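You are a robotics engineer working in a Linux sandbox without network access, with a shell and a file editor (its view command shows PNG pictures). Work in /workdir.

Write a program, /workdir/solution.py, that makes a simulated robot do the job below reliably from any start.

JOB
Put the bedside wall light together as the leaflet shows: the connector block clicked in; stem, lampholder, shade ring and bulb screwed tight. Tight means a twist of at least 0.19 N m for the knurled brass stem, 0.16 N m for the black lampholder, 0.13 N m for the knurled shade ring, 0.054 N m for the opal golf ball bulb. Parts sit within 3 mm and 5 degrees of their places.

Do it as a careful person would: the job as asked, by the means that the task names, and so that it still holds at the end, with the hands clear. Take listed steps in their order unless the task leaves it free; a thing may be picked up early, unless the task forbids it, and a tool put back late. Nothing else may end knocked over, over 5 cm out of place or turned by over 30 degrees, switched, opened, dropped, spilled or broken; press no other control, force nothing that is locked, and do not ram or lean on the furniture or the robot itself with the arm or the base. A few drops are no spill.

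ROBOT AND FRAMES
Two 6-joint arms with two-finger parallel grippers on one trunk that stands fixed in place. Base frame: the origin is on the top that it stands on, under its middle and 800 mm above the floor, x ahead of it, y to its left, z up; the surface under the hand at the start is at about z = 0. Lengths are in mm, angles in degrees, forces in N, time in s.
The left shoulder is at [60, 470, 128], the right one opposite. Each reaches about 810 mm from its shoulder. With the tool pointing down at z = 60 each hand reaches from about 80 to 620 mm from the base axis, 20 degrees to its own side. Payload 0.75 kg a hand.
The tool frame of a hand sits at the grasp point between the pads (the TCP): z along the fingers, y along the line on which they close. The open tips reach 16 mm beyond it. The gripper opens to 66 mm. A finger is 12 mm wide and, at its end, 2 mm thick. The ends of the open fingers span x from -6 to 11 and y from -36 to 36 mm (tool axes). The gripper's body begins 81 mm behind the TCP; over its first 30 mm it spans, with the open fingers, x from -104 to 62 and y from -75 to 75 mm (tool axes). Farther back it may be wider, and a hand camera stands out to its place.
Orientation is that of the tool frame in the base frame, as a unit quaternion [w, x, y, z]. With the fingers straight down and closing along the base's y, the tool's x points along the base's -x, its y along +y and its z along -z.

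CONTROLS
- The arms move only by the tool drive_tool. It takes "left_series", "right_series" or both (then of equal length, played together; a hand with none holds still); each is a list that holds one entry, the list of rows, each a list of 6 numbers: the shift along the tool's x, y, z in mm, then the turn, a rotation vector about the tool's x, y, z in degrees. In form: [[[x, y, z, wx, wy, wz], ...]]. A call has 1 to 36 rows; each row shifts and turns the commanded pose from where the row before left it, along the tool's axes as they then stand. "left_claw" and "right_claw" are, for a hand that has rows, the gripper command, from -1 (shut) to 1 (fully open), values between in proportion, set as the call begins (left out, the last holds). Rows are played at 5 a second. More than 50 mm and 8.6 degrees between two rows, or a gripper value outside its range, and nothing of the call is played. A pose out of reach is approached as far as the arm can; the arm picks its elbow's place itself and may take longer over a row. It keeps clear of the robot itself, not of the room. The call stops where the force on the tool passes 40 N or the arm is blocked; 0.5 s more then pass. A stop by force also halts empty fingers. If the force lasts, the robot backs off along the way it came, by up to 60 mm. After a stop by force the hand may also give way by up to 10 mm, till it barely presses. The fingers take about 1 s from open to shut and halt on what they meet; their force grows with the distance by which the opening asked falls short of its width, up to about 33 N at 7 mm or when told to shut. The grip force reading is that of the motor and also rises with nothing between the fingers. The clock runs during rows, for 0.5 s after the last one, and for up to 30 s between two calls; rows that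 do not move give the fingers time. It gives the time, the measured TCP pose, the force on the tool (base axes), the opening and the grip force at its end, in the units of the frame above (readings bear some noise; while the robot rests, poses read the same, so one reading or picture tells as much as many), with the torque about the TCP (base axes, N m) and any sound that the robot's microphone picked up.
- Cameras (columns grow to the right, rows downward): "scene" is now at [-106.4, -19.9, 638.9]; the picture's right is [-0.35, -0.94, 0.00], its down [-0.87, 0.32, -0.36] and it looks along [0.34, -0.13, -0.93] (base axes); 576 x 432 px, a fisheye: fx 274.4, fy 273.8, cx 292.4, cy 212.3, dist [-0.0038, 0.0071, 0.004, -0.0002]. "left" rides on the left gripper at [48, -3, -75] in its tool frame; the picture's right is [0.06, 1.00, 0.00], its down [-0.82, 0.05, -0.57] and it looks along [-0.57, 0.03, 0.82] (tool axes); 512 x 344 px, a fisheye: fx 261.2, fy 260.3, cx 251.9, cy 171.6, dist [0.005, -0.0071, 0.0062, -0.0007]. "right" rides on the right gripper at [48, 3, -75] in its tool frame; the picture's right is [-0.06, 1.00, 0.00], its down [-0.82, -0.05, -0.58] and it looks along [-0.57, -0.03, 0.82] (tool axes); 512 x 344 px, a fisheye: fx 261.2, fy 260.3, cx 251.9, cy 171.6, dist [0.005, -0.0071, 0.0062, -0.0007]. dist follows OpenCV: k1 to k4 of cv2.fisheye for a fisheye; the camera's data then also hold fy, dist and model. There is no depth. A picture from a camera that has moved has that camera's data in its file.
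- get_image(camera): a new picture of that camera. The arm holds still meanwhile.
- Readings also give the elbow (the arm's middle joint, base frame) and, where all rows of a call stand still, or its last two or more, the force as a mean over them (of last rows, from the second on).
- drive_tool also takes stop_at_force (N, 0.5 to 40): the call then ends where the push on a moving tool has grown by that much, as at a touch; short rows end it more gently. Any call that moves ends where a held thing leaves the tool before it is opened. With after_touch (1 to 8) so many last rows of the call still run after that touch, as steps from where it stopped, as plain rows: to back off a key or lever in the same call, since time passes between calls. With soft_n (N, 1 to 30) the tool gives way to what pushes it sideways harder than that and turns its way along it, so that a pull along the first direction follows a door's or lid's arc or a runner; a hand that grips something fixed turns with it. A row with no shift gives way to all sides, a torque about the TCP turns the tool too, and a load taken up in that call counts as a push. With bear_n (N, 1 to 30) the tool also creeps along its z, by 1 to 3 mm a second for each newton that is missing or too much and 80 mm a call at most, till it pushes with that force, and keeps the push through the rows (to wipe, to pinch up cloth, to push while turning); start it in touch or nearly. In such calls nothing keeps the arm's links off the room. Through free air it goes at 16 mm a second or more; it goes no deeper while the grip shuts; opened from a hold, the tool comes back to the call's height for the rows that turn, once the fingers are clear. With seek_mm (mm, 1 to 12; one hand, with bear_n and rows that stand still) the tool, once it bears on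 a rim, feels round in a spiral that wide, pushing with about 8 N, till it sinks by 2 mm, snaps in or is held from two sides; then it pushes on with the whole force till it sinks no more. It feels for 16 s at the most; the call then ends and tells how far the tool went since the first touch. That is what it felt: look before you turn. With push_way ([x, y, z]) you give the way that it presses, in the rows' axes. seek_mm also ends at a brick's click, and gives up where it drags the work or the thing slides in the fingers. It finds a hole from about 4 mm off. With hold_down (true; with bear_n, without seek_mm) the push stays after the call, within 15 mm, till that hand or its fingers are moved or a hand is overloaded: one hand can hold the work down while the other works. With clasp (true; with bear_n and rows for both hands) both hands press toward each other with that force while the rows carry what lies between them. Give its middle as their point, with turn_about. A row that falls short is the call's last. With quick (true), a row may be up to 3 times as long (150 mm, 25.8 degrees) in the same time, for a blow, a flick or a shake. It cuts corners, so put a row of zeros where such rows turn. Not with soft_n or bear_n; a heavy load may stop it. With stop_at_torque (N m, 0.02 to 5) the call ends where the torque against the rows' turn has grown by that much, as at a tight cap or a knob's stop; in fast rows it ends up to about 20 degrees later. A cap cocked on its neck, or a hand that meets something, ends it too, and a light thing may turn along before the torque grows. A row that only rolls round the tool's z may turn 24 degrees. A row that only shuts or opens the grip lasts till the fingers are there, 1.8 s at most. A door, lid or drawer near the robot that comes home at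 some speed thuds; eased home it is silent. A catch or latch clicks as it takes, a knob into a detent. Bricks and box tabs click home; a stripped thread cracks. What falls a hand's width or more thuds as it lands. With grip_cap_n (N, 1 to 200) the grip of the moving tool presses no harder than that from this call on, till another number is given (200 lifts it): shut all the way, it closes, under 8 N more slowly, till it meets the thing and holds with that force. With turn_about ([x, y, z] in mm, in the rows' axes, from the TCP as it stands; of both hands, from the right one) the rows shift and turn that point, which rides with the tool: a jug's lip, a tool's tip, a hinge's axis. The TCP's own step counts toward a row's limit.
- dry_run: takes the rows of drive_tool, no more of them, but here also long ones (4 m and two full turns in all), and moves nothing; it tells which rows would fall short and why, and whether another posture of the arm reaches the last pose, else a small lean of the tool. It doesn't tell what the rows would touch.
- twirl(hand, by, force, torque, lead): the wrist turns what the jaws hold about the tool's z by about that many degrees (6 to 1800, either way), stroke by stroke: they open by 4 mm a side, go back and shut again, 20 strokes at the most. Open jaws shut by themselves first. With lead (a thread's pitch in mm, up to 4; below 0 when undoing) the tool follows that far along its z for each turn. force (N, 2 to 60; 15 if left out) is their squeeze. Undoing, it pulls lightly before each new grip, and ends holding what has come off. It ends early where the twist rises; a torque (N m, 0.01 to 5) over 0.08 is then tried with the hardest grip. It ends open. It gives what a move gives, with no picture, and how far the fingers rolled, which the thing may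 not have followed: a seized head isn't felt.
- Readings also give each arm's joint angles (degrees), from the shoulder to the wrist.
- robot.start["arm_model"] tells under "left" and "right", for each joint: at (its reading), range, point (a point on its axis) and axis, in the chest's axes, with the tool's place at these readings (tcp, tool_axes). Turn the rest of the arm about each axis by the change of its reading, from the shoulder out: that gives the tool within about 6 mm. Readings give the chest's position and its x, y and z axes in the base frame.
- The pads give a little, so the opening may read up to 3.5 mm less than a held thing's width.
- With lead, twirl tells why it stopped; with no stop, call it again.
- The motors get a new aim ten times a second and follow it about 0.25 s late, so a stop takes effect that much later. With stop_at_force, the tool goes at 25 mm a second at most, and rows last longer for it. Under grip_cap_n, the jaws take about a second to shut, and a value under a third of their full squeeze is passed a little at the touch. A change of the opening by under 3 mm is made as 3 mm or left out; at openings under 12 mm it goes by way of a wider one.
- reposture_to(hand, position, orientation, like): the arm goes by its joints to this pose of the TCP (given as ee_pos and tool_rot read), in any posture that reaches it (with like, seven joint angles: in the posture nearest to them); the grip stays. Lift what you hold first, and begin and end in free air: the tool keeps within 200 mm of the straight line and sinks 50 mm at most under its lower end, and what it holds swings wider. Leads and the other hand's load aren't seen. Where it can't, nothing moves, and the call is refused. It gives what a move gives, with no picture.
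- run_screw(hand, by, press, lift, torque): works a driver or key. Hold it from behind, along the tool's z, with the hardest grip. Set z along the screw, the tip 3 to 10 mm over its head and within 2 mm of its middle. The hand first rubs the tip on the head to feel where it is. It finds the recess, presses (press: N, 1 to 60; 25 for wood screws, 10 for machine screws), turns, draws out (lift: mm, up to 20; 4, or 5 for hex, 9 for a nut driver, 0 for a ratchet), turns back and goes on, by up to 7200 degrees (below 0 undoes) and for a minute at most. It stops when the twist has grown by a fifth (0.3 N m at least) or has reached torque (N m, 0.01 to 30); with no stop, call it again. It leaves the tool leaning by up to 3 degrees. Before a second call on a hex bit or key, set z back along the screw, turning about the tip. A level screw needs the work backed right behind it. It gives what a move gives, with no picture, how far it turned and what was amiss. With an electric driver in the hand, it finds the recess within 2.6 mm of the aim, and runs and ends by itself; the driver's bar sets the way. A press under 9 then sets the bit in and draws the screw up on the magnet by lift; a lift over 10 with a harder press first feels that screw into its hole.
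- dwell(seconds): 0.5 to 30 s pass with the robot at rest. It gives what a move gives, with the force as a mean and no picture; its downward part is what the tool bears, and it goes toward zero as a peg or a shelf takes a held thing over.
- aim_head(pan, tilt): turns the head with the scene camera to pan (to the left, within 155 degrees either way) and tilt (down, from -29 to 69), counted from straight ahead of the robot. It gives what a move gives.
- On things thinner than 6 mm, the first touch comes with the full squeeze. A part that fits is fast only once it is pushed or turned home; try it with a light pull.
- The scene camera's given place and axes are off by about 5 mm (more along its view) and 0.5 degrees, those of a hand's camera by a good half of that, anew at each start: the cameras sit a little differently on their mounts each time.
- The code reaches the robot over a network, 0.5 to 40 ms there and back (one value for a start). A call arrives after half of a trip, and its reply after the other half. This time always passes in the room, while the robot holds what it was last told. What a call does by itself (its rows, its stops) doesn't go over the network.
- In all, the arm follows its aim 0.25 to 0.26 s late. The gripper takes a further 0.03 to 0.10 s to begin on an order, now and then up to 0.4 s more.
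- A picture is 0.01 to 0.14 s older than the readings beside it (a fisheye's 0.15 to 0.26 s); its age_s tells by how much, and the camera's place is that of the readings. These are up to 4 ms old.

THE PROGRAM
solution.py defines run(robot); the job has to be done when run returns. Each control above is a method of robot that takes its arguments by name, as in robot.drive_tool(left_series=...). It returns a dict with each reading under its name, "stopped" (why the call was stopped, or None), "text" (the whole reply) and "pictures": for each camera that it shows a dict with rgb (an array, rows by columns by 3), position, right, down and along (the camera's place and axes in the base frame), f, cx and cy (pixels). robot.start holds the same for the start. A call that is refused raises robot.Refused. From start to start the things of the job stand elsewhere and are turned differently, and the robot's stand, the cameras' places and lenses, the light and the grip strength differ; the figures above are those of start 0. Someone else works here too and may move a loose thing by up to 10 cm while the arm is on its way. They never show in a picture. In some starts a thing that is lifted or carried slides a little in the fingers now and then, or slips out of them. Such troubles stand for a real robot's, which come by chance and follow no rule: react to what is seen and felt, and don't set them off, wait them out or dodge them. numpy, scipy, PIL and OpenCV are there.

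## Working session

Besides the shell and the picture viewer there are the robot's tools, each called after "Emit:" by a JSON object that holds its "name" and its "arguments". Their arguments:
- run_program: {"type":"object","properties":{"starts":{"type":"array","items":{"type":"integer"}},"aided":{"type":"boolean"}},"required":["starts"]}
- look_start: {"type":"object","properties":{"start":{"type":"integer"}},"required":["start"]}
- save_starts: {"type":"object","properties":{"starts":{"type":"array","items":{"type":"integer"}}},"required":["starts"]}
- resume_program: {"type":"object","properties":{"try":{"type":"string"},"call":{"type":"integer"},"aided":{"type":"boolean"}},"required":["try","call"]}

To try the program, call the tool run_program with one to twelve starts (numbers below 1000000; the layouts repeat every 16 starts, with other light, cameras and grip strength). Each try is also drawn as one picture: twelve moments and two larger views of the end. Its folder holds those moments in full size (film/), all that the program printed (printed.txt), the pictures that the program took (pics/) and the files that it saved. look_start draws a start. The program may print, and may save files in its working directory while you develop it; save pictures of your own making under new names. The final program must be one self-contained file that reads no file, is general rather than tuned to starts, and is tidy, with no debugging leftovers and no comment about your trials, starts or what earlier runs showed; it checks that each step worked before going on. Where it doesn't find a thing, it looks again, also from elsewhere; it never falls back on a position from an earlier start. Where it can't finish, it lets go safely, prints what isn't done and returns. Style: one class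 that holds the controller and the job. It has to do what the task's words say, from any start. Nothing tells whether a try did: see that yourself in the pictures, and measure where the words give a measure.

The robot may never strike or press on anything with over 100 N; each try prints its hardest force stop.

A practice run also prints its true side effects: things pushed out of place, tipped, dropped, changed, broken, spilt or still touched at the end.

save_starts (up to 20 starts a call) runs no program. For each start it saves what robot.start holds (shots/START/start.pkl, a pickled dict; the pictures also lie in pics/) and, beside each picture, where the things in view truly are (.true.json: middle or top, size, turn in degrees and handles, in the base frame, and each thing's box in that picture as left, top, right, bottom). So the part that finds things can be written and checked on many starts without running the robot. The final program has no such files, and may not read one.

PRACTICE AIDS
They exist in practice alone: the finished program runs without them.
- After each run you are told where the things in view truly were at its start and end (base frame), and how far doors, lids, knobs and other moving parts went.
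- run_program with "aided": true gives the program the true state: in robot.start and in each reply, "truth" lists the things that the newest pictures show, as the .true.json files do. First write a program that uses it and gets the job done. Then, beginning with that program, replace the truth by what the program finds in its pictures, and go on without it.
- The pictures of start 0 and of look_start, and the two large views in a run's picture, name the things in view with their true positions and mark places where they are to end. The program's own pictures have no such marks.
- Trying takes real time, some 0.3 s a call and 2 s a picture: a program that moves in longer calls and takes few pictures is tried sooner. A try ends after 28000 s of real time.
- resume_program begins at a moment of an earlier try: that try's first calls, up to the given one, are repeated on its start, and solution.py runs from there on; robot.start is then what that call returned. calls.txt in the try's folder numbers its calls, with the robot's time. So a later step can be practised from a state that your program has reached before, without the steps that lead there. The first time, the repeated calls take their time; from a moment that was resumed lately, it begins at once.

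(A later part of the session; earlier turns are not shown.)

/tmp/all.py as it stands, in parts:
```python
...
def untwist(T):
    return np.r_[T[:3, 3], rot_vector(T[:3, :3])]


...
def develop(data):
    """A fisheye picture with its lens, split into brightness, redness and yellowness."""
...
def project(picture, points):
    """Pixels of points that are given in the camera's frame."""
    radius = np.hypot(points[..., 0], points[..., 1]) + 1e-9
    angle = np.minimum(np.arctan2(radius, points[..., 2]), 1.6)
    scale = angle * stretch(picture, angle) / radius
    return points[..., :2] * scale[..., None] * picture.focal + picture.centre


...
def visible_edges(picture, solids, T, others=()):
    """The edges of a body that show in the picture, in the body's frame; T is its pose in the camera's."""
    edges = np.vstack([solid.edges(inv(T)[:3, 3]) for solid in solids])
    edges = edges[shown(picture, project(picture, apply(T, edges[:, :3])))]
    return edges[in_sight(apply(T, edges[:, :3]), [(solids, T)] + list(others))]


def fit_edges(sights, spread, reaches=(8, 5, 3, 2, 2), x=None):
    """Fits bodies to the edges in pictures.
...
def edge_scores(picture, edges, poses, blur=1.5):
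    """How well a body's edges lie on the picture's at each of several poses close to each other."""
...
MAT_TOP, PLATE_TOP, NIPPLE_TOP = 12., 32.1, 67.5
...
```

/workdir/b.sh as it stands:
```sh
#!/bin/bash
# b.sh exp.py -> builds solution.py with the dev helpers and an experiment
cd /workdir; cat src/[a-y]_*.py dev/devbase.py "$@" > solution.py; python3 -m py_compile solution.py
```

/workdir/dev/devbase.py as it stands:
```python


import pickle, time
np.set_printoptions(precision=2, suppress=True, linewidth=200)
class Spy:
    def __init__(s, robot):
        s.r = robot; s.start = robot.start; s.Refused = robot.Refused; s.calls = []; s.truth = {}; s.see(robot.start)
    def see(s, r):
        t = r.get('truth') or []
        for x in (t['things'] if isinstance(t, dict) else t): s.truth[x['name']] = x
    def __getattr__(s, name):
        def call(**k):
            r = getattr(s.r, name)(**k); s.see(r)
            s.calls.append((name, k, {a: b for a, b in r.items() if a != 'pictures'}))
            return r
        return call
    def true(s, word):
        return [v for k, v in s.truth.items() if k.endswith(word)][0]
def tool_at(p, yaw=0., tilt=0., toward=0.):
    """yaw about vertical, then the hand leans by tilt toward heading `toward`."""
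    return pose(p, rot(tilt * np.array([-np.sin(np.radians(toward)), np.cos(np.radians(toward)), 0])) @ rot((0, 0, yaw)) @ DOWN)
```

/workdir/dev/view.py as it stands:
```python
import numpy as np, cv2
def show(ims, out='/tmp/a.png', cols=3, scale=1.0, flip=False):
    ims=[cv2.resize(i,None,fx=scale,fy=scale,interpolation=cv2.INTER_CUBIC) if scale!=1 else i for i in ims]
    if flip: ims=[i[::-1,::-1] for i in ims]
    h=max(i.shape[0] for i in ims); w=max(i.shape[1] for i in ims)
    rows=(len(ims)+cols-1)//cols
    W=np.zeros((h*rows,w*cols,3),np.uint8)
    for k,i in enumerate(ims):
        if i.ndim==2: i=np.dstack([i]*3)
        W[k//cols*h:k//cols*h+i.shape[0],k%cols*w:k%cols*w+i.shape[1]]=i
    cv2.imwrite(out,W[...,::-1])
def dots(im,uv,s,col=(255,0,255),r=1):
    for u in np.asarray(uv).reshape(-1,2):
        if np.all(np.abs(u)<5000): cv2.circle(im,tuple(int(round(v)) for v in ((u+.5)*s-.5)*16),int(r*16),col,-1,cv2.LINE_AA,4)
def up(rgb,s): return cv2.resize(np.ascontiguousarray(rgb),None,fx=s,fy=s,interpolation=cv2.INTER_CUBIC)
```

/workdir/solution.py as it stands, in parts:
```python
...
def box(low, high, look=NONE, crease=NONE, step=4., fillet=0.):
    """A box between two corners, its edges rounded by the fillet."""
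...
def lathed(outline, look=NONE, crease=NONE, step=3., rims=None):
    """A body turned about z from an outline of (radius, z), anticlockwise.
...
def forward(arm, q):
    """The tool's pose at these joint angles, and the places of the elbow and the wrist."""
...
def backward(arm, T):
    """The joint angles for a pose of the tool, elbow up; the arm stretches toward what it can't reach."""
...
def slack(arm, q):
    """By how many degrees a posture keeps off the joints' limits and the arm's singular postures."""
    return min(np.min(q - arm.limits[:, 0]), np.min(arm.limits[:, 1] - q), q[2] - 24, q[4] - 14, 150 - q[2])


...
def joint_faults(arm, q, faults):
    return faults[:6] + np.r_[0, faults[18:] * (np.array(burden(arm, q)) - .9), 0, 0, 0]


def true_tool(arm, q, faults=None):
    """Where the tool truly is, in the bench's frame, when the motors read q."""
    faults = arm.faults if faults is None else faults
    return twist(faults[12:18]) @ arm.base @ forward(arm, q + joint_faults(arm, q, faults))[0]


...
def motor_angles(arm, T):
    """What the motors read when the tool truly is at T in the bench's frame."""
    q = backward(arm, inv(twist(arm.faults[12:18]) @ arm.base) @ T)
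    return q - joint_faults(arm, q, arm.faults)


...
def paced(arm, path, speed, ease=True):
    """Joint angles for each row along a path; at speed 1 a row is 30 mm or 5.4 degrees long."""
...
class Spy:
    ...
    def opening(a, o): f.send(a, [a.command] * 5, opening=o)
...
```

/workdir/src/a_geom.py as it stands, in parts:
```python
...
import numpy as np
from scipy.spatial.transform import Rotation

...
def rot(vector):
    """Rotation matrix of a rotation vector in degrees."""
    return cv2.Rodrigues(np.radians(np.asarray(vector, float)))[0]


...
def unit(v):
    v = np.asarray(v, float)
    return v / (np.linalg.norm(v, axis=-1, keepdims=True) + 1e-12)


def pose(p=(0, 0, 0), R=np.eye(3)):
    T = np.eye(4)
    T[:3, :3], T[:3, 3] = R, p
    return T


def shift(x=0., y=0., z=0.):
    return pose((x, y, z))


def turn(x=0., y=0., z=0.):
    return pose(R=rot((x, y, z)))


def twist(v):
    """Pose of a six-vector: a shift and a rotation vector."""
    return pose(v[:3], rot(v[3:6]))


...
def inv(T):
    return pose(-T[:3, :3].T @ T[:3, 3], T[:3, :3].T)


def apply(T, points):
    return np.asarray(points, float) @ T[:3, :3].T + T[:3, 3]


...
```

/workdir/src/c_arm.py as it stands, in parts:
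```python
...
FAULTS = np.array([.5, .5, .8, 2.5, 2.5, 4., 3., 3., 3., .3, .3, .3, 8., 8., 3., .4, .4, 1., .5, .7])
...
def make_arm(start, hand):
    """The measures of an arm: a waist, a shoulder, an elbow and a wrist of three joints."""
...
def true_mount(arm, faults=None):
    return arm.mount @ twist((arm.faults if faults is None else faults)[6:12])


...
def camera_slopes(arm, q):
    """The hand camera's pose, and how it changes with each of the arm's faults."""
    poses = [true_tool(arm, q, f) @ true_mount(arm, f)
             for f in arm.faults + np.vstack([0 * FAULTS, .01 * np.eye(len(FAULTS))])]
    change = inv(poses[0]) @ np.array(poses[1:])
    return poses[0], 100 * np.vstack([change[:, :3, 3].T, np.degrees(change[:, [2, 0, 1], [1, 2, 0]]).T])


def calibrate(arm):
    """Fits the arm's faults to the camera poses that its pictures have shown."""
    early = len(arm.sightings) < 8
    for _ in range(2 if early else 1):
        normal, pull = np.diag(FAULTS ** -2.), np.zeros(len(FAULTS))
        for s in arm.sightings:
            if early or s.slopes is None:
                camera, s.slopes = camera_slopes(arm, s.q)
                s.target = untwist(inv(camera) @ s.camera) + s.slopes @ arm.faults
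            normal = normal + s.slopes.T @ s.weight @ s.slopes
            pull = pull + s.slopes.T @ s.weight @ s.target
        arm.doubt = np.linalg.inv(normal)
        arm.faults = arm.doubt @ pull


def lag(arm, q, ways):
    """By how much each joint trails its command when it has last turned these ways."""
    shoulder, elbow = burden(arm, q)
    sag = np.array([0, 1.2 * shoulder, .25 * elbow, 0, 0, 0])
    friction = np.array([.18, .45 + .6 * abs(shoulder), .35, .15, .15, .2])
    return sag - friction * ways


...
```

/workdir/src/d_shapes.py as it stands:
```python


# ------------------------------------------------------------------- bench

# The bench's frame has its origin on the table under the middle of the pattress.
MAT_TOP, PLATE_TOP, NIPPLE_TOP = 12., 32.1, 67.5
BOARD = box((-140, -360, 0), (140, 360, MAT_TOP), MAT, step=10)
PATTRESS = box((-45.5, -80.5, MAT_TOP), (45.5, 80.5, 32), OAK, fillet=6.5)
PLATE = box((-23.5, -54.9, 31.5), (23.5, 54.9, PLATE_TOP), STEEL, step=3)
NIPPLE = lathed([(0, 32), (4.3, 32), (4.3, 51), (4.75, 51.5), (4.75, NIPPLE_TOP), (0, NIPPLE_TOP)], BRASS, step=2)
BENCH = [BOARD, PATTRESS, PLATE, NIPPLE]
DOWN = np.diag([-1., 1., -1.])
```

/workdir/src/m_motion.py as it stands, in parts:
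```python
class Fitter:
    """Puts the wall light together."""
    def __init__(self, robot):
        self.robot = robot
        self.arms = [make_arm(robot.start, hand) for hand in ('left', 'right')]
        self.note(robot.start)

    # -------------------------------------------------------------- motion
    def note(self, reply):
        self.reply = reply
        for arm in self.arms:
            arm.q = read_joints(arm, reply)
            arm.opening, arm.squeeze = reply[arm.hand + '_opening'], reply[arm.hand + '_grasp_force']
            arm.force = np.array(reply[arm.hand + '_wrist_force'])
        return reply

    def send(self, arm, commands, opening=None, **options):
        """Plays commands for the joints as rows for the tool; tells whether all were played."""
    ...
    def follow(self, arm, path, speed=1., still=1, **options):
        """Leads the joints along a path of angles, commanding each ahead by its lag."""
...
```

View /tmp/a.png

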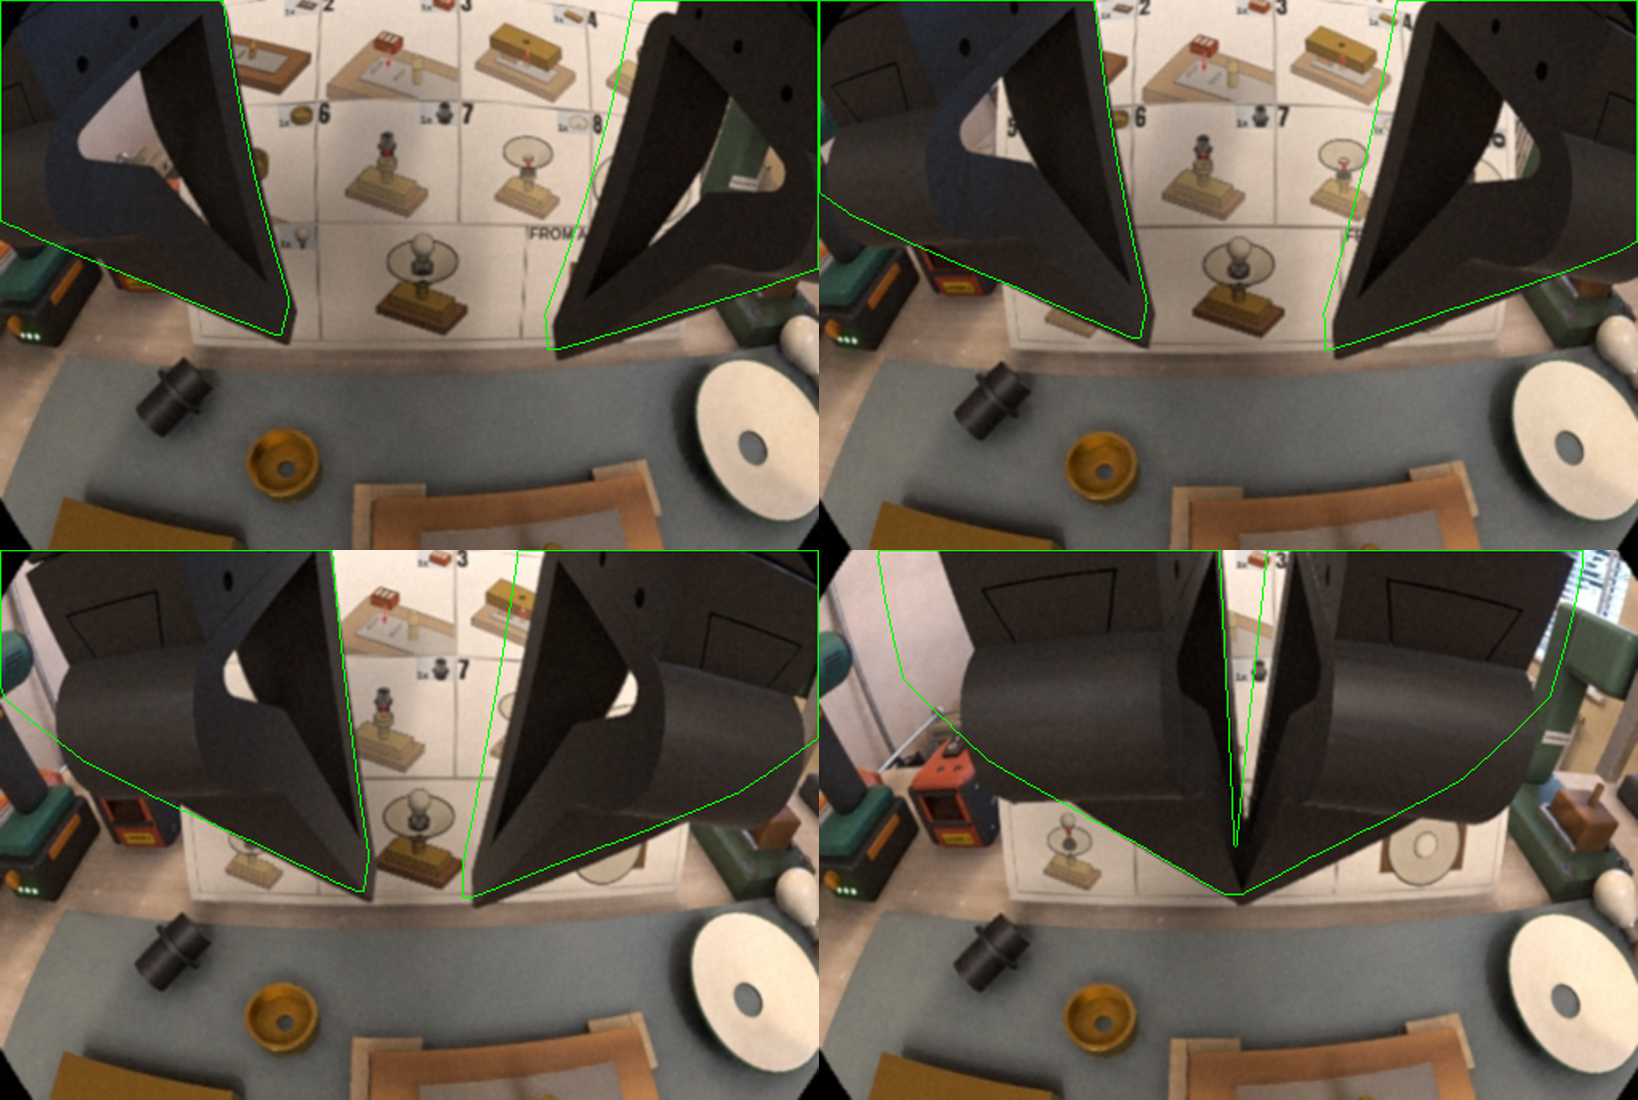

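```bash
cd /workdir
cat > src/e_room.py <<'E'


# -------------------------------------------------------------------- room

# Sections of a finger: z, its span in x, and its span in y beyond half the opening.
FINGER = np.array([[16, -5, 6, 0, 2], [-20, -15, 16, 2, 13], [-50, -25, 27, 4, 22], [-62, -28, 29, 4.5, 22],
                   [-72, -25, 25, 5, 22], [-80, -17, 17, 5, 22], [-95, -17, 17, 5, 22]])


def finger_points(opening, levels, across=3, through=2):
    """Points of both fingers in the tool's frame, by side and level."""
    sections = np.array([np.interp(-np.array(levels), -FINGER[:, 0], column) for column in FINGER.T]).T
    return np.array([[[(x, side * (opening / 2 + y), z) for x in np.linspace(x0, x1, across)
                       for y in np.linspace(y0, y1, through)] for z, x0, x1, y0, y1 in sections] for side in (-1, 1)])


# Balls (x, y, z, radius) round the gripper's rail, its cameras and the wrist.
HAND = np.array([(x, y, z, 5) for x in (-24, 0, 24) for y in np.linspace(-70, 70, 9) for z in (-86, -106)]
                + [(48, 0, -84, 14), (-50, 0, -132, 15), (-92, 0, -120, 26), (-82, 0, -138, 26),
                   (0, 0, -125, 32), (0, 0, -165, 34), (0, 0, -200, 38)])


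def hand_balls(opening):
    fingers = finger_points(opening, (16, 10, 3, -5, -14, -24, -36, -50, -62, -74)).reshape(-1, 3)
    return np.vstack([np.c_[fingers, np.zeros(len(fingers))], HAND])


def move_balls(T, balls):
    return np.c_[apply(T, balls[:, :3]), balls[:, 3]]


def arm_balls(arm, q, hand):
    """Balls round the whole arm, in the bench's frame; hand holds those that ride with the tool."""
    tool, elbow, wrist = forward(arm, q + joint_faults(arm, q, arm.faults))
    links = np.vstack([np.linspace(wrist, elbow, 7)[1:], np.linspace(elbow, arm.shoulder, 5)[1:]])
    return move_balls(twist(arm.faults[12:18]) @ arm.base, np.vstack([move_balls(tool, hand), np.c_[links, [38] * 10]]))


def gap(balls, bodies, enough=40.):
    """The least distance between balls and bodies, or enough where it is more."""
    for solids, T in bodies:
        local = apply(inv(T), balls[:, :3])
        for solid in solids:
            near = np.linalg.norm(local - solid.middle, axis=1) - balls[:, 3] < solid.radius + enough
            if near.any():
                enough = min(enough, np.min(solid.distance(local[near]) - balls[near, 3]))
    return enough


def cluster(balls):
    """A solid that is made of balls."""
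    middle = balls[:, :3].mean(0)
    return Record(middle=middle, radius=np.max(np.linalg.norm(balls[:, :3] - middle, axis=1) + balls[:, 3]),
                  distance=lambda p: np.min(cdist(p, balls[:, :3]) - balls[:, 3], 1))


# The space round the kit's board that the arms keep out of: the table, the tools beyond
# the board's far side and ends, and the leaflet that leans there.
KEEP_OUT = [([box((-900, -900, -60), (900, 900, 0)),
              box((148, -385, 0), (400, -255, 32)), box((180, -365, 0), (400, -275, 420)),
              box((150, 240, 0), (400, 700, 260)), box((20, 385, 170), (160, 455, 245)),
              box((-20, 480, 0), (160, 700, 110)), box((-120, -760, 0), (400, -570, 190))], np.eye(4)),
            ([box((0, -250, 0), (200, 250, 340))], shift(140) @ turn(y=36))]
MAST = [lathed([(0, 0), (62, 0), (62, 110), (45, 140), (45, 700), (0, 700)])]
E
sed -i 's/^from scipy.spatial.transform import Rotation/from scipy.spatial.distance import cdist\nfrom scipy.spatial.transform import Rotation/' src/a_geom.py
cat >> src/m_motion.py <<'E'

    def obstacles(self, arm, ignore=()):
        """The bodies that an arm has to keep off."""
        other = self.other(arm)
        loose = [(part.solids, part.pose) for part in self.parts
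                 if part.pose is not None and part is not arm.held and not any(part is p for p in ignore)]
        robot = [(MAST, arm.base), ([cluster(arm_balls(other, other.q, hand_balls(66)[::3]))], np.eye(4))]
        return KEEP_OUT + [(BENCH + FIXTURES, np.eye(4))] + loose + robot

    def other(self, arm):
        return self.arms[arm is self.arms[0]]

    def clearance(self, arm, path, bodies, hand):
        return gap(np.vstack([arm_balls(arm, q, hand) for q in path]), bodies)

    def route(self, arm, goal):
        """A free path to the goal: the straight one, or else one over higher or nearer places."""
        hand, bodies = hand_balls(arm.opening), self.obstacles(arm)
        if arm.held:
            hand = np.vstack([hand, move_balls(arm.grip, arm.held.balls)])
        ends = [arm.q, goal]
        wanted = min(12, self.clearance(arm, ends, bodies, hand) - 1.5)
        home = self.home(arm)

        def raised(q, height):
            lifted = motor_angles(arm, shift(z=height) @ true_tool(arm, q))
            return lifted if slack(arm, lifted) > -5 else q + (-height / 8, 0, 0, 0, 0, 0)[::-1] * np.array(0)

        def level(height):
            return [raised(q, max(0, height - true_tool(arm, q)[2, 3])) for q in ends]

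        vias = [[]] + [level(height) for height in (90, 120, 160, 200, 250)]
        vias += [[a, mix * home + (1 - mix) * (a + b) / 2, b] for mix in (.3, .6, 1) for a, b in vias[1::2]]
        for via in vias:
            path = [arm.q] + via + [goal]
            if self.clearance(arm, paced(arm, path, .6, ease=False), bodies, hand) > wanted:
                return path[1:]
        return None

    def home(self, arm):
        return backward(arm, pose((70, 260 * arm.side, 230), rot((0, 0, -60 * arm.side)) @ DOWN))

    def travel(self, arm, goal):
        path = self.route(arm, goal)
        return path is not None and self.follow(arm, path, .7 if arm.held else 1.2)

    def spread(self, arm, opening, **options):
        self.send(arm, [arm.command] * 5, opening, **options)
E
python3 - <<'E'
s=open('/workdir/src/m_motion.py').read()
s=s.replace("else q + (-height / 8, 0, 0, 0, 0, 0)[::-1] * np.array(0)","else q - (0, height / 8, 0, 0, 0, 0)")
s=s.replace("        self.note(robot.start)\n","        self.parts = []\n        self.note(robot.start)\n",1)
open('/workdir/src/m_motion.py','w').write(s)
E
cat >> src/d_shapes.py <<'E'
FIXTURES = []
E
cat > dev/x2.py <<'E'
def run(robot):
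    spy = Spy(robot); f = Fitter(spy); L, R = f.arms; pics = []
    P = np.array(spy.true('pattress')['centre']) * (1, 1, 0)
    for a in f.arms: a.base = shift(*-P)
    names = ['cover', 'cup', 'shade', 'connector block', 'stem', 'black lampholder', 'ring', 'bulb']
    at = {n: np.array(spy.true(n)['centre']) - P for n in names}
    for n in names:
        r = max(spy.true(n)['size']) / 2 + 5
        f.parts.append(Record(solids=[lathed([(0, -20), (r, -20), (r, 25), (0, 25)])], pose=shift(*at[n])))
    def look(a, tag):
        r = spy.get_image(camera=a.hand); pics.append(dict(tag=tag, hand=a.hand, data=r['pictures'][a.hand], q=[x.q.copy() for x in f.arms], opening=[x.opening for x in f.arms]))
    rng = np.random.default_rng(0)
    def views(a, p, tag, n, dist, tilts):
        done = 0
        for k in range(300):
            T = tool_at((0, 0, 0), rng.uniform(-150, 150), rng.uniform(*tilts), rng.uniform(0, 360))
            C = T @ a.mount; T[:3, 3] = p - apply(C, unit([0, -.33, 1]) * rng.uniform(*dist))
            q = motor_angles(a, T)
            if slack(a, q) > 3 and abs(q[3]) < 80 and f.clearance(a, [q], f.obstacles(a), hand_balls(66)) > 22 and f.travel(a, q):
                if tag == 'pattress': f.spread(a, [66, 50, 35, 20][done % 4])
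                look(a, tag); done += 1
                if done == n: break
        if tag == 'pattress': f.spread(a, 66)
    for a in (L, R): print(f.travel(a, f.home(a)))
    spy.aim_head(pan=0, tilt=60); r = spy.get_image(camera='scene'); pics.append(dict(tag='scene', hand='scene', data=r['pictures']['scene']))
    for a in (L, R):
        views(a, np.array([0, 0, 35.]), 'pattress', 12, (160, 230), (0, 35))
        for n in names:
            if (at[n][1] > -60) == (a is L):
                views(a, at[n], n, 3, (135, 170), (0, 25)); views(a, at[n], n, 3, (140, 190), (30, 60))
        f.travel(a, f.home(a))
    pickle.dump(dict(pics=pics, start=robot.start, P=P, truth=spy.truth), open('log.pkl', 'wb'))
E
./b.sh dev/x2.py
```

```text
(no output)
```

Emit:
{"name": "run_program", "arguments": {"starts": [0,4], "aided": true}}

```text
start 0: the program ran to its end; ended at 405 s after 183 calls; force stops 0; side effects: none; picture: runs/007_start0/film.png
truly, at the start (base frame, mm): brass wall light cover middle [245.0, 200.0, 25.0], turned -90.0 degrees; brass lampholder cup middle [325.0, 123.0, 20.0], turned -23.0 degrees; enamel dish shade middle [305.0, -205.0, 25.0], turned -90.0 degrees; lever connector block middle [151.0, 187.0, 19.0], turned -117.0 degrees; knurled brass stem middle [154.0, 0.0, 25.0], turned -1.0 degrees; black lampholder middle [361.0, 205.0, 31.0], turned 139.0 degrees; knurled shade ring middle [261.0, -323.0, 19.0], turned -8.0 degrees; opal golf ball bulb middle [370.0, -323.0, 30.0], turned 170.0 degrees; arbor press ram middle [475.0, -330.0, 190.0], slid to -0.0 (shut 0.0, open 40.0); fluted dowel middle [475.0, -330.0, 82.0], slid to 0.0 (shut 0.0, open 25.0); arbor press lever middle [525.0, -378.0, 308.0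], turned to -0.0 degrees (shut 0.0, open 100.0); oak wall light pattress middle [260.0, -10.0, 40.0], turned -90.0 degrees; dowel joint block middle [475.0, -330.0, 50.0], turned -90.0 degrees; wall kit board middle [260.0, -10.0, 14.0], turned -90.0 degrees; bedside wall light leaflet middle [524.0, 12.0, 133.0], turned -90.0 degrees; glue gun switch middle [250.0, -620.0, 149.0], turned to -8.0 degrees (shut -8.0, open 8.0)
truly, at the end (base frame, mm): brass wall light cover middle [245.0, 200.0, 25.0], turned -90.0 degrees; brass lampholder cup middle [325.0, 123.0, 20.0], turned -23.0 degrees; enamel dish shade middle [305.0, -205.0, 25.0], turned -90.0 degrees; lever connector block middle [151.0, 187.0, 19.0], turned -117.0 degrees; knurled brass stem middle [154.0, 0.0, 25.0], turned -1.0 degrees; black lampholder middle [361.0, 205.0, 31.0], turned 139.0 degrees; knurled shade ring middle [261.0, -323.0, 19.0], turned -8.0 degrees; opal golf ball bulb middle [370.0, -323.0, 30.0], turned 170.0 degrees; drill driver chuck middle [337.0, 410.0, 208.0], turned to -0.0 degrees (shut 0.0, open 360.0); oak wall light pattress middle [260.0, -10.0, 40.0], turned -90.0 degrees; wall kit board middle [260.0, -10.0, 14.0], turned -90.0 degrees; drill driver trigger middle [432.0, 410.0, 160.0], slid to -0.0 (shut 0.0, open 8.0); arbor press ram middle [475.0, -330.0, 190.0], slid to -0.0 (shut 0.0, open 40.0); drill driver battery release button middle [406.0, 410.0, 38.0], slid to -0.0 (shut 0.0, open 4.0); drill driver middle [445.0, 410.0, 144.0], turned 90.0 degrees; glue gun middle [236.0, -596.0, 73.0], turned -150.0 degrees
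truly, parts that move: arbor press ram slides from 0 (shut) to 40 (open) mm: -0 at the start, -0 to -0 on the way, -0 at the end; fluted dowel slides from 0 (shut) to 25 (open) mm: 0 at the start, 0 to 0 on the way, 0 at the end; arbor press lever turns from 0 (shut) to 100 (open) degrees: -0 at the start, -0 to -0 on the way, -0 at the end; glue gun switch turns from -8 (shut) to 8 (open) degrees: -8 at the start, -8 to -8 on the way, -8 at the end; drill driver trigger slides from 0 (shut) to 8 (open) mm: -0 at the start, -0 to -0 on the way, -0 at the end; glue gun trigger slides from 0 (shut) to 12 (open) mm: -0 at the start, -0 to -0 on the way, -0 at the end; drill driver battery release button slides from 0 (shut) to 4 (open) mm: -0 at the start, -0 to -0 on the way, -0 at the end; drill driver chuck turns from 0 (shut) to 360 (open) degrees: -0 at the start, -0 to -0 on the way, -0 at the end
True
True

start 4: the program ran to its end; ended at 401 s after 183 calls; force stops 0; side effects: none; picture: runs/007_start4/film.png
truly, at the start (base frame, mm): brass wall light cover middle [268.0, 207.0, 25.0], turned 162.0 degrees; brass lampholder cup middle [364.0, -47.0, 20.0], turned 162.0 degrees; enamel dish shade middle [305.0, -205.0, 25.0], turned -90.0 degrees; lever connector block middle [176.0, 15.0, 19.0], turned 170.0 degrees; knurled brass stem middle [175.0, 225.0, 40.0], turned -90.0 degrees; black lampholder middle [266.0, 98.0, 31.0], turned -25.0 degrees; knurled shade ring middle [143.0, -162.0, 19.0], turned 24.0 degrees; opal golf ball bulb middle [393.0, -331.0, 36.0], turned -165.0 degrees; drill driver chuck middle [337.0, 410.0, 208.0], turned to -0.0 degrees (shut 0.0, open 360.0); oak wall light pattress middle [260.0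, -10.0, 40.0], turned -90.0 degrees; drill driver trigger middle [432.0, 410.0, 160.0], slid to -0.0 (shut 0.0, open 8.0); drill driver direction switch middle [462.0, 406.0, 175.0], slid to 0.0 (shut 0.0, open 8.0); drill driver middle [445.0, 410.0, 144.0], turned 90.0 degrees; wall kit board middle [260.0, -10.0, 14.0], turned -90.0 degrees; laser level switch middle [540.0, 300.0, 88.0], turned to -8.0 degrees (shut -8.0, open 8.0); bedside wall light leaflet middle [528.0, 4.0, 133.0], turned -87.0 degrees
truly, at the end (base frame, mm): brass wall light cover middle [328.0, 181.0, 25.0], turned 173.0 degrees; brass lampholder cup middle [364.0, -47.0, 20.0], turned 162.0 degrees; enamel dish shade middle [305.0, -205.0, 25.0], turned -90.0 degrees; lever connector block middle [176.0, 15.0, 19.0], turned 170.0 degrees; knurled brass stem middle [175.0, 225.0, 40.0], turned -90.0 degrees; black lampholder middle [266.0, 98.0, 31.0], turned -25.0 degrees; knurled shade ring middle [143.0, -162.0, 19.0], turned 24.0 degrees; opal golf ball bulb middle [393.0, -331.0, 36.0], turned -165.0 degrees; drill driver chuck middle [337.0, 410.0, 208.0], turned to -0.0 degrees (shut 0.0, open 360.0); oak wall light pattress middle [260.0, -10.0, 40.0], turned -90.0 degrees; wall kit board middle [260.0, -10.0, 14.0], turned -90.0 degrees; drill driver trigger middle [432.0, 410.0, 160.0], slid to -0.0 (shut 0.0, open 8.0); drill driver battery release button middle [406.0, 410.0, 38.0], slid to -0.0 (shut 0.0, open 4.0); drill driver middle [445.0, 410.0, 144.0], turned 90.0 degrees; arbor press ram middle [475.0, -330.0, 190.0], slid to -0.0 (shut 0.0, open 40.0); fluted dowel middle [475.0, -330.0, 82.0], slid to 0.0 (shut 0.0, open 25.0)
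truly, parts that move: drill driver chuck turns from 0 (shut) to 360 (open) degrees: -0 at the start, -0 to -0 on the way, -0 at the end; drill driver trigger slides from 0 (shut) to 8 (open) mm: -0 at the start, -0 to -0 on the way, -0 at the end; drill driver direction switch slides from 0 (shut) to 8 (open) mm: 0 at the start, 0 to 0 on the way, 0 at the end; laser level switch turns from -8 (shut) to 8 (open) degrees: -8 at the start, -8 to -8 on the way, -8 at the end; arbor press ram slides from 0 (shut) to 40 (open) mm: -0 at the start, -0 to -0 on the way, -0 at the end; arbor press lever turns from 0 (shut) to 100 (open) degrees: -0 at the start, -0 to -0 on the way, -0 at the end; drill driver battery release button slides from 0 (shut) to 4 (open) mm: -0 at the start, -0 to -0 on the way, -0 at the end; glue gun trigger slides from 0 (shut) to 12 (open) mm: -0 at the start, -0 to -0 on the way, -0 at the end
True
True
```

```bash
cd /workdir && python3 - <<'E'
s=open('/workdir/src/c_arm.py').read()
a=s.index('def calibrate('); b=s.index('def lag(')
s=s[:a]+'''def calibrate(arm):
    """Fits the arm's faults to what its pictures have shown of the bench and of its fingers."""
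    early = len(arm.sightings) < 10
    for _ in range(2 if early else 1):
        normal, pull = np.diag(FAULTS ** -2.), np.zeros(len(FAULTS))
        for s in arm.sightings:
            if s.q is not None and (early or s.slopes is None):
                camera, s.slopes = camera_slopes(arm, s.q)
                s.target = untwist(inv(camera) @ s.camera) + s.slopes @ arm.faults
            normal = normal + s.slopes.T @ s.weight @ s.slopes
            pull = pull + s.slopes.T @ s.weight @ s.target
        arm.doubt = np.linalg.inv(normal)
        arm.faults = arm.doubt @ pull


def blurred(weight, scatter):
    """The weight of a measurement that has this scatter besides."""
    return np.linalg.solve(np.eye(6) + weight * np.square(scatter), weight)


'''+s[b:]
open('/workdir/src/c_arm.py','w').write(s)
E
cat > src/f_sight.py <<'E'


# ------------------------------------------------------------ hand cameras

SCATTER = np.array([.25, .25, .25, .07, .07, .07])


def hide_fingers(picture, mount, opening, border=7):
    points = finger_points(opening, np.arange(16, -90, -6.), 2, 4)
    picture.hidden[:] = 0
    for finger in np.rint(project(picture, apply(inv(mount), points))).astype(np.int32):
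        for a, b in zip(finger, finger[1:]):
            cv2.fillConvexPoly(picture.hidden, cv2.convexHull(np.vstack([a, b])), 1)
    picture.hidden = cv2.dilate(picture.hidden, cv2.getStructuringElement(cv2.MORPH_ELLIPSE, (2 * border + 1,) * 2))


def sight_bench(arm, picture, solids, others):
    """Tells where a hand's picture was taken from, and learns the arm's faults from it."""
    camera, slopes = camera_slopes(arm, picture.q)
    doubt = slopes @ arm.doubt @ slopes.T + np.diag(SCATTER ** 2)
    middle = apply(inv(camera), (0, 0, PLATE_TOP))
    lever = np.hstack([np.eye(3), np.radians(np.cross(np.eye(3), middle)).T])
    unsure = np.sqrt(np.linalg.eigvalsh(lever @ doubt @ lever.T)[-1]) * picture.focal[0] / np.linalg.norm(middle)
    root = np.linalg.cholesky(4 * doubt + np.diag(5 * SCATTER) ** 2)
    starts, reaches = [np.zeros(6)], (3, 2, 2)
    if unsure > 2:
        edges, reaches = visible_edges(picture, solids, inv(camera), others(camera)), (8, 5, 3, 2, 2)
        trials = np.random.default_rng(0).normal(size=(2500, 6)) * .6
        trials[len(trials) // 2] = 0
        scores = edge_scores(picture, edges, np.array([inv(camera @ twist(root @ x)) for x in trials]), 2.5)
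        starts = trials[np.argsort(-scores)[:3]]
    fit = max((fit_edges([(picture, solids, lambda x: inv(camera @ twist(root @ x)), others(camera @ twist(root @ x)))],
                         np.ones(6), reaches, x) for x in starts), key=lambda f: f.support)
    picture.pose, picture.sure = camera, fit.share > .45 and fit.support > 30 and fit.x @ fit.x < 9
    if picture.sure:
        weight = np.linalg.inv(root).T @ fit.evidence @ np.linalg.inv(root)
        seen = camera @ twist(root @ fit.x)
        arm.sightings.append(Record(q=picture.q, camera=seen, weight=blurred(weight, SCATTER), slopes=None))
        calibrate(arm)
        camera = true_tool(arm, picture.q) @ true_mount(arm)
        picture.pose = camera @ twist(np.linalg.solve(np.diag(SCATTER ** -2) + weight, weight @ untwist(inv(camera) @ seen)))
    return fit
E
cat > dev/cal.py <<'E'
exec(open('/workdir/dev/lib.py').read())
def calib(run,verbose=False):
    D=pickle.load(open(f'/workdir/runs/{run}/log.pkl','rb')); A={h:make_arm(D['start'],h) for h in('left','right')}; out=[]
    for a in A.values(): a.base=shift(*-D['P'])
    for e in D['pics']:
        if e['hand']=='scene': continue
        a=A[e['hand']]; pic=develop(e['data']); pic.q=backward(a,pic.given@inv(a.mount)); pic.opening=e['opening'][e['hand']=='right']
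        hide_fingers(pic,true_mount(a),pic.opening); t=time.time(); pre=true_tool(a,pic.q)@true_mount(a)
        f=sight_bench(a,pic,BENCH,lambda c:()); pic.tag=e['tag']; pic.hand=e['hand']; out.append(pic)
        if verbose: print(e['hand'][0],e['tag'][:5],f.count,'%.2f'%f.share,pic.sure,'%.1f'%(f.x@f.x),untwist(inv(pre)@pic.pose),'%.2fs'%(time.time()-t))
    for a in A.values():
        for s in a.sightings: s.slopes=None
        calibrate(a); print(a.faults,'\n  sd',np.sqrt(np.diag(a.doubt)))
    return D,A,out
if __name__=='__main__':
    R={}
    for run in ('007_start0','007_start4'):
        D,A,out=calib(run,run[-1]=='0'); R[run]=(A,out,D['truth'],D['P'])
    pickle.dump(R,open('/tmp/cal.pkl','wb'))
E
python3 dev/cal.py | awk 'NR<22 || (NR>42 && NR<50) || NR>68'
```

```text
l pattr 305 0.88 True 0.8 [ 8.5   2.24 -7.28  2.02 -3.88  3.72] 0.37s
l pattr 313 0.91 True 0.5 [ 4.28 -3.66 -2.07 -0.34 -0.39 -0.23] 0.33s
l pattr 271 0.87 True 0.1 [ 0.01  0.73 -0.17  0.03  0.01 -0.01] 0.31s
l pattr 271 0.82 True 0.1 [-0.27  0.04  0.1   0.02  0.02  0.02] 0.03s
l pattr 337 0.82 True 0.4 [-0.09 -1.09 -0.33 -0.16  0.18  0.11] 0.39s
l pattr 306 0.82 True 0.2 [-0.01 -0.08 -0.09  0.07  0.06  0.01] 0.04s
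l pattr 309 0.89 True 0.2 [ 0.14  0.04  0.19  0.01  0.02 -0.03] 0.04s
l pattr 306 0.84 True 0.1 [-0.02 -0.19  0.01  0.03  0.    0.01] 0.04s
l pattr 344 0.83 True 0.1 [ 0.14  0.03 -0.    0.01  0.01  0.  ] 0.05s
l pattr 321 0.84 True 0.2 [ 0.32  0.03  0.2  -0.06  0.01 -0.02] 0.02s
l pattr 308 0.84 True 0.2 [ 0.05 -0.08 -0.14 -0.03  0.02 -0.01] 0.02s
l pattr 250 0.88 True 0.1 [ 0.11 -0.17  0.    0.   -0.04  0.02] 0.02s
l cover 49 0.98 True 0.2 [-0.26  0.08  0.08 -0.05 -0.04  0.  ] 0.01s
l cover 155 0.83 True 0.7 [-0.14 -0.18  0.39 -0.03 -0.01  0.01] 0.01s
l cover 160 0.87 True 0.3 [ 0.15 -0.    0.06  0.01  0.01 -0.04] 0.01s
l cover 94 0.57 True 0.7 [-0.17  0.06 -0.19  0.06 -0.06  0.13] 0.01s
l cover 139 0.80 True 0.3 [ 0.04 -0.37  0.04  0.08  0.07  0.05] 0.01s
l cover 65 0.90 True 0.1 [-0.02  0.    0.   -0.   -0.03 -0.01] 0.01s
l cup 301 0.87 True 0.1 [ 0.14 -0.06  0.1   0.03  0.02 -0.04] 0.02s
l cup 103 0.83 True 0.2 [-0.13  0.08 -0.02 -0.02  0.02  0.  ] 0.01s
l cup 99 0.88 True 0.1 [-0.06 -0.1  -0.01  0.02 -0.01 -0.01] 0.01s
r pattr 276 0.87 True 0.2 [ 4.88 -0.02  0.12 -0.17 -1.61  1.15] 0.36s
r pattr 300 0.90 True 0.4 [5.67 0.89 0.55 0.04 0.18 0.21] 0.34s
r pattr 279 0.87 True 0.3 [-0.63 -0.9  -0.38 -0.08 -0.04  0.02] 0.03s
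r pattr 265 0.85 True 0.2 [ 0.12  0.07  0.03  0.02 -0.1   0.  ] 0.03s
r pattr 323 0.87 True 0.4 [ 0.5  -0.04  0.37 -0.02  0.03  0.02] 0.04s
r pattr 317 0.85 True 0.1 [-0.03  0.14 -0.11  0.03 -0.02  0.01] 0.04s
r pattr 299 0.84 True 0.0 [-0.09 -0.19 -0.12  0.01  0.03 -0.01] 0.04s
r bulb 21 0.64 False 0.2 [0. 0. 0. 0. 0. 0.] 0.01s
r bulb 25 0.66 False 0.2 [0. 0. 0. 0. 0. 0.] 0.01s
r bulb 258 0.80 True 3.2 [-0.19 -0.58 -0.7   0.08  0.01  0.02] 0.02s
r bulb 35 0.78 False 0.2 [0. 0. 0. 0. 0. 0.] 0.01s
[-0.07 -0.49 -0.1   1.4  -0.8  -5.62  2.47 -1.19 -1.51 -0.17 -0.14 -0.09 -1.27  2.59 -0.35 -0.08  0.46  0.32  0.02 -0.08] 
  sd [0.4  0.1  0.06 0.03 0.04 0.3  0.27 0.14 0.17 0.02 0.17 0.24 3.34 1.43 0.8  0.07 0.05 0.4  0.07 0.16]
[ 0.03  0.01 -0.15 -0.73  0.7   2.42  3.38 -1.7  -0.47  0.02  0.04  0.01  0.5   1.21  0.3   0.05  0.06  0.11  0.09 -0.06] 
  sd [0.4  0.11 0.07 0.03 0.07 0.3  0.28 0.18 0.19 0.03 0.17 0.24 3.23 1.42 0.87 0.07 0.06 0.4  0.09 0.19]
[-0.2   0.25  0.03 -0.56  3.32 -3.16  1.09 -0.6  -0.51 -0.26  0.04  0.04  8.88 -1.18  1.37  0.07 -0.22 -0.3   0.07 -0.43] 
  sd [0.4  0.11 0.06 0.03 0.05 0.3  0.26 0.11 0.15 0.02 0.17 0.24 3.35 1.4  0.85 0.08 0.05 0.4  0.06 0.2 ]
[ 0.36 -0.01 -0.15 -2.86 -0.15 -3.82 -1.26  0.46  3.78 -0.11  0.17  0.11 -5.17  4.52 -1.09 -0.2   0.02  0.53  0.08  0.1 ] 
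  sd [0.4  0.1  0.08 0.03 0.06 0.3  0.26 0.16 0.21 0.03 0.17 0.24 3.24 1.4  0.84 0.07 0.05 0.4  0.08 0.26]
```

```bash
cd /workdir && cat >> dev/lib.py <<'E'
def crop(pic,centre,half,n=300,gamma=.7,draws=()):
    """upright pinhole crop about a bench point"""
    c=apply(inv(pic.pose),centre); z=unit(c); x=unit(np.cross(z,pic.pose[2,:3]+1e-3*np.array([0,1,0]))); y=np.cross(z,x); g=np.linspace(-half,half,n); u,v=np.meshgrid(g,g)
    im=(255*(cv2.remap(pic.rgb,project(pic,c+u[...,None]*x+v[...,None]*y).astype(np.float32),None,cv2.INTER_CUBIC).clip(0,255)/255)**gamma).astype(np.uint8)
    for S,T,*oth in draws:
        T=inv(pic.pose)@T; P=apply(T,visible_edges(pic,S,T,*oth)[:,:3]); P=P*(np.linalg.norm(c)/(P@z))[:,None]
        dots(im,(np.c_[P@x,P@y]/half+1)*(n-1)/2,1,(255,0,255),.9)
    return im
E
cat > /tmp/l.py <<'E'
exec(open('/workdir/dev/lib.py').read())
R=pickle.load(open('/tmp/cal.pkl','rb')); ims=[]
A,out,truth,P=R['007_start0']
for n,half in (('stem',36),('black lampholder',38),('bulb',48),('shade',80)):
    c=np.array([v for k,v in truth.items() if k.endswith(n)][0]['centre'])-P
    ims+=[crop(p,c,half,270,.5 if 'bl' in n else .8) for p in out if p.tag==n]
for n,half in (('cup',30),('connector block',20),('ring',30)):
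    c=np.array([v for k,v in truth.items() if k.endswith(n)][0]['centre'])-P
    ims+=[crop(p,c,half,270,.5 if 'ri' in n else .8) for p in out if p.tag==n]
show(ims,cols=6)
E
python3 /tmp/l.py
```

```text
(no output)
```

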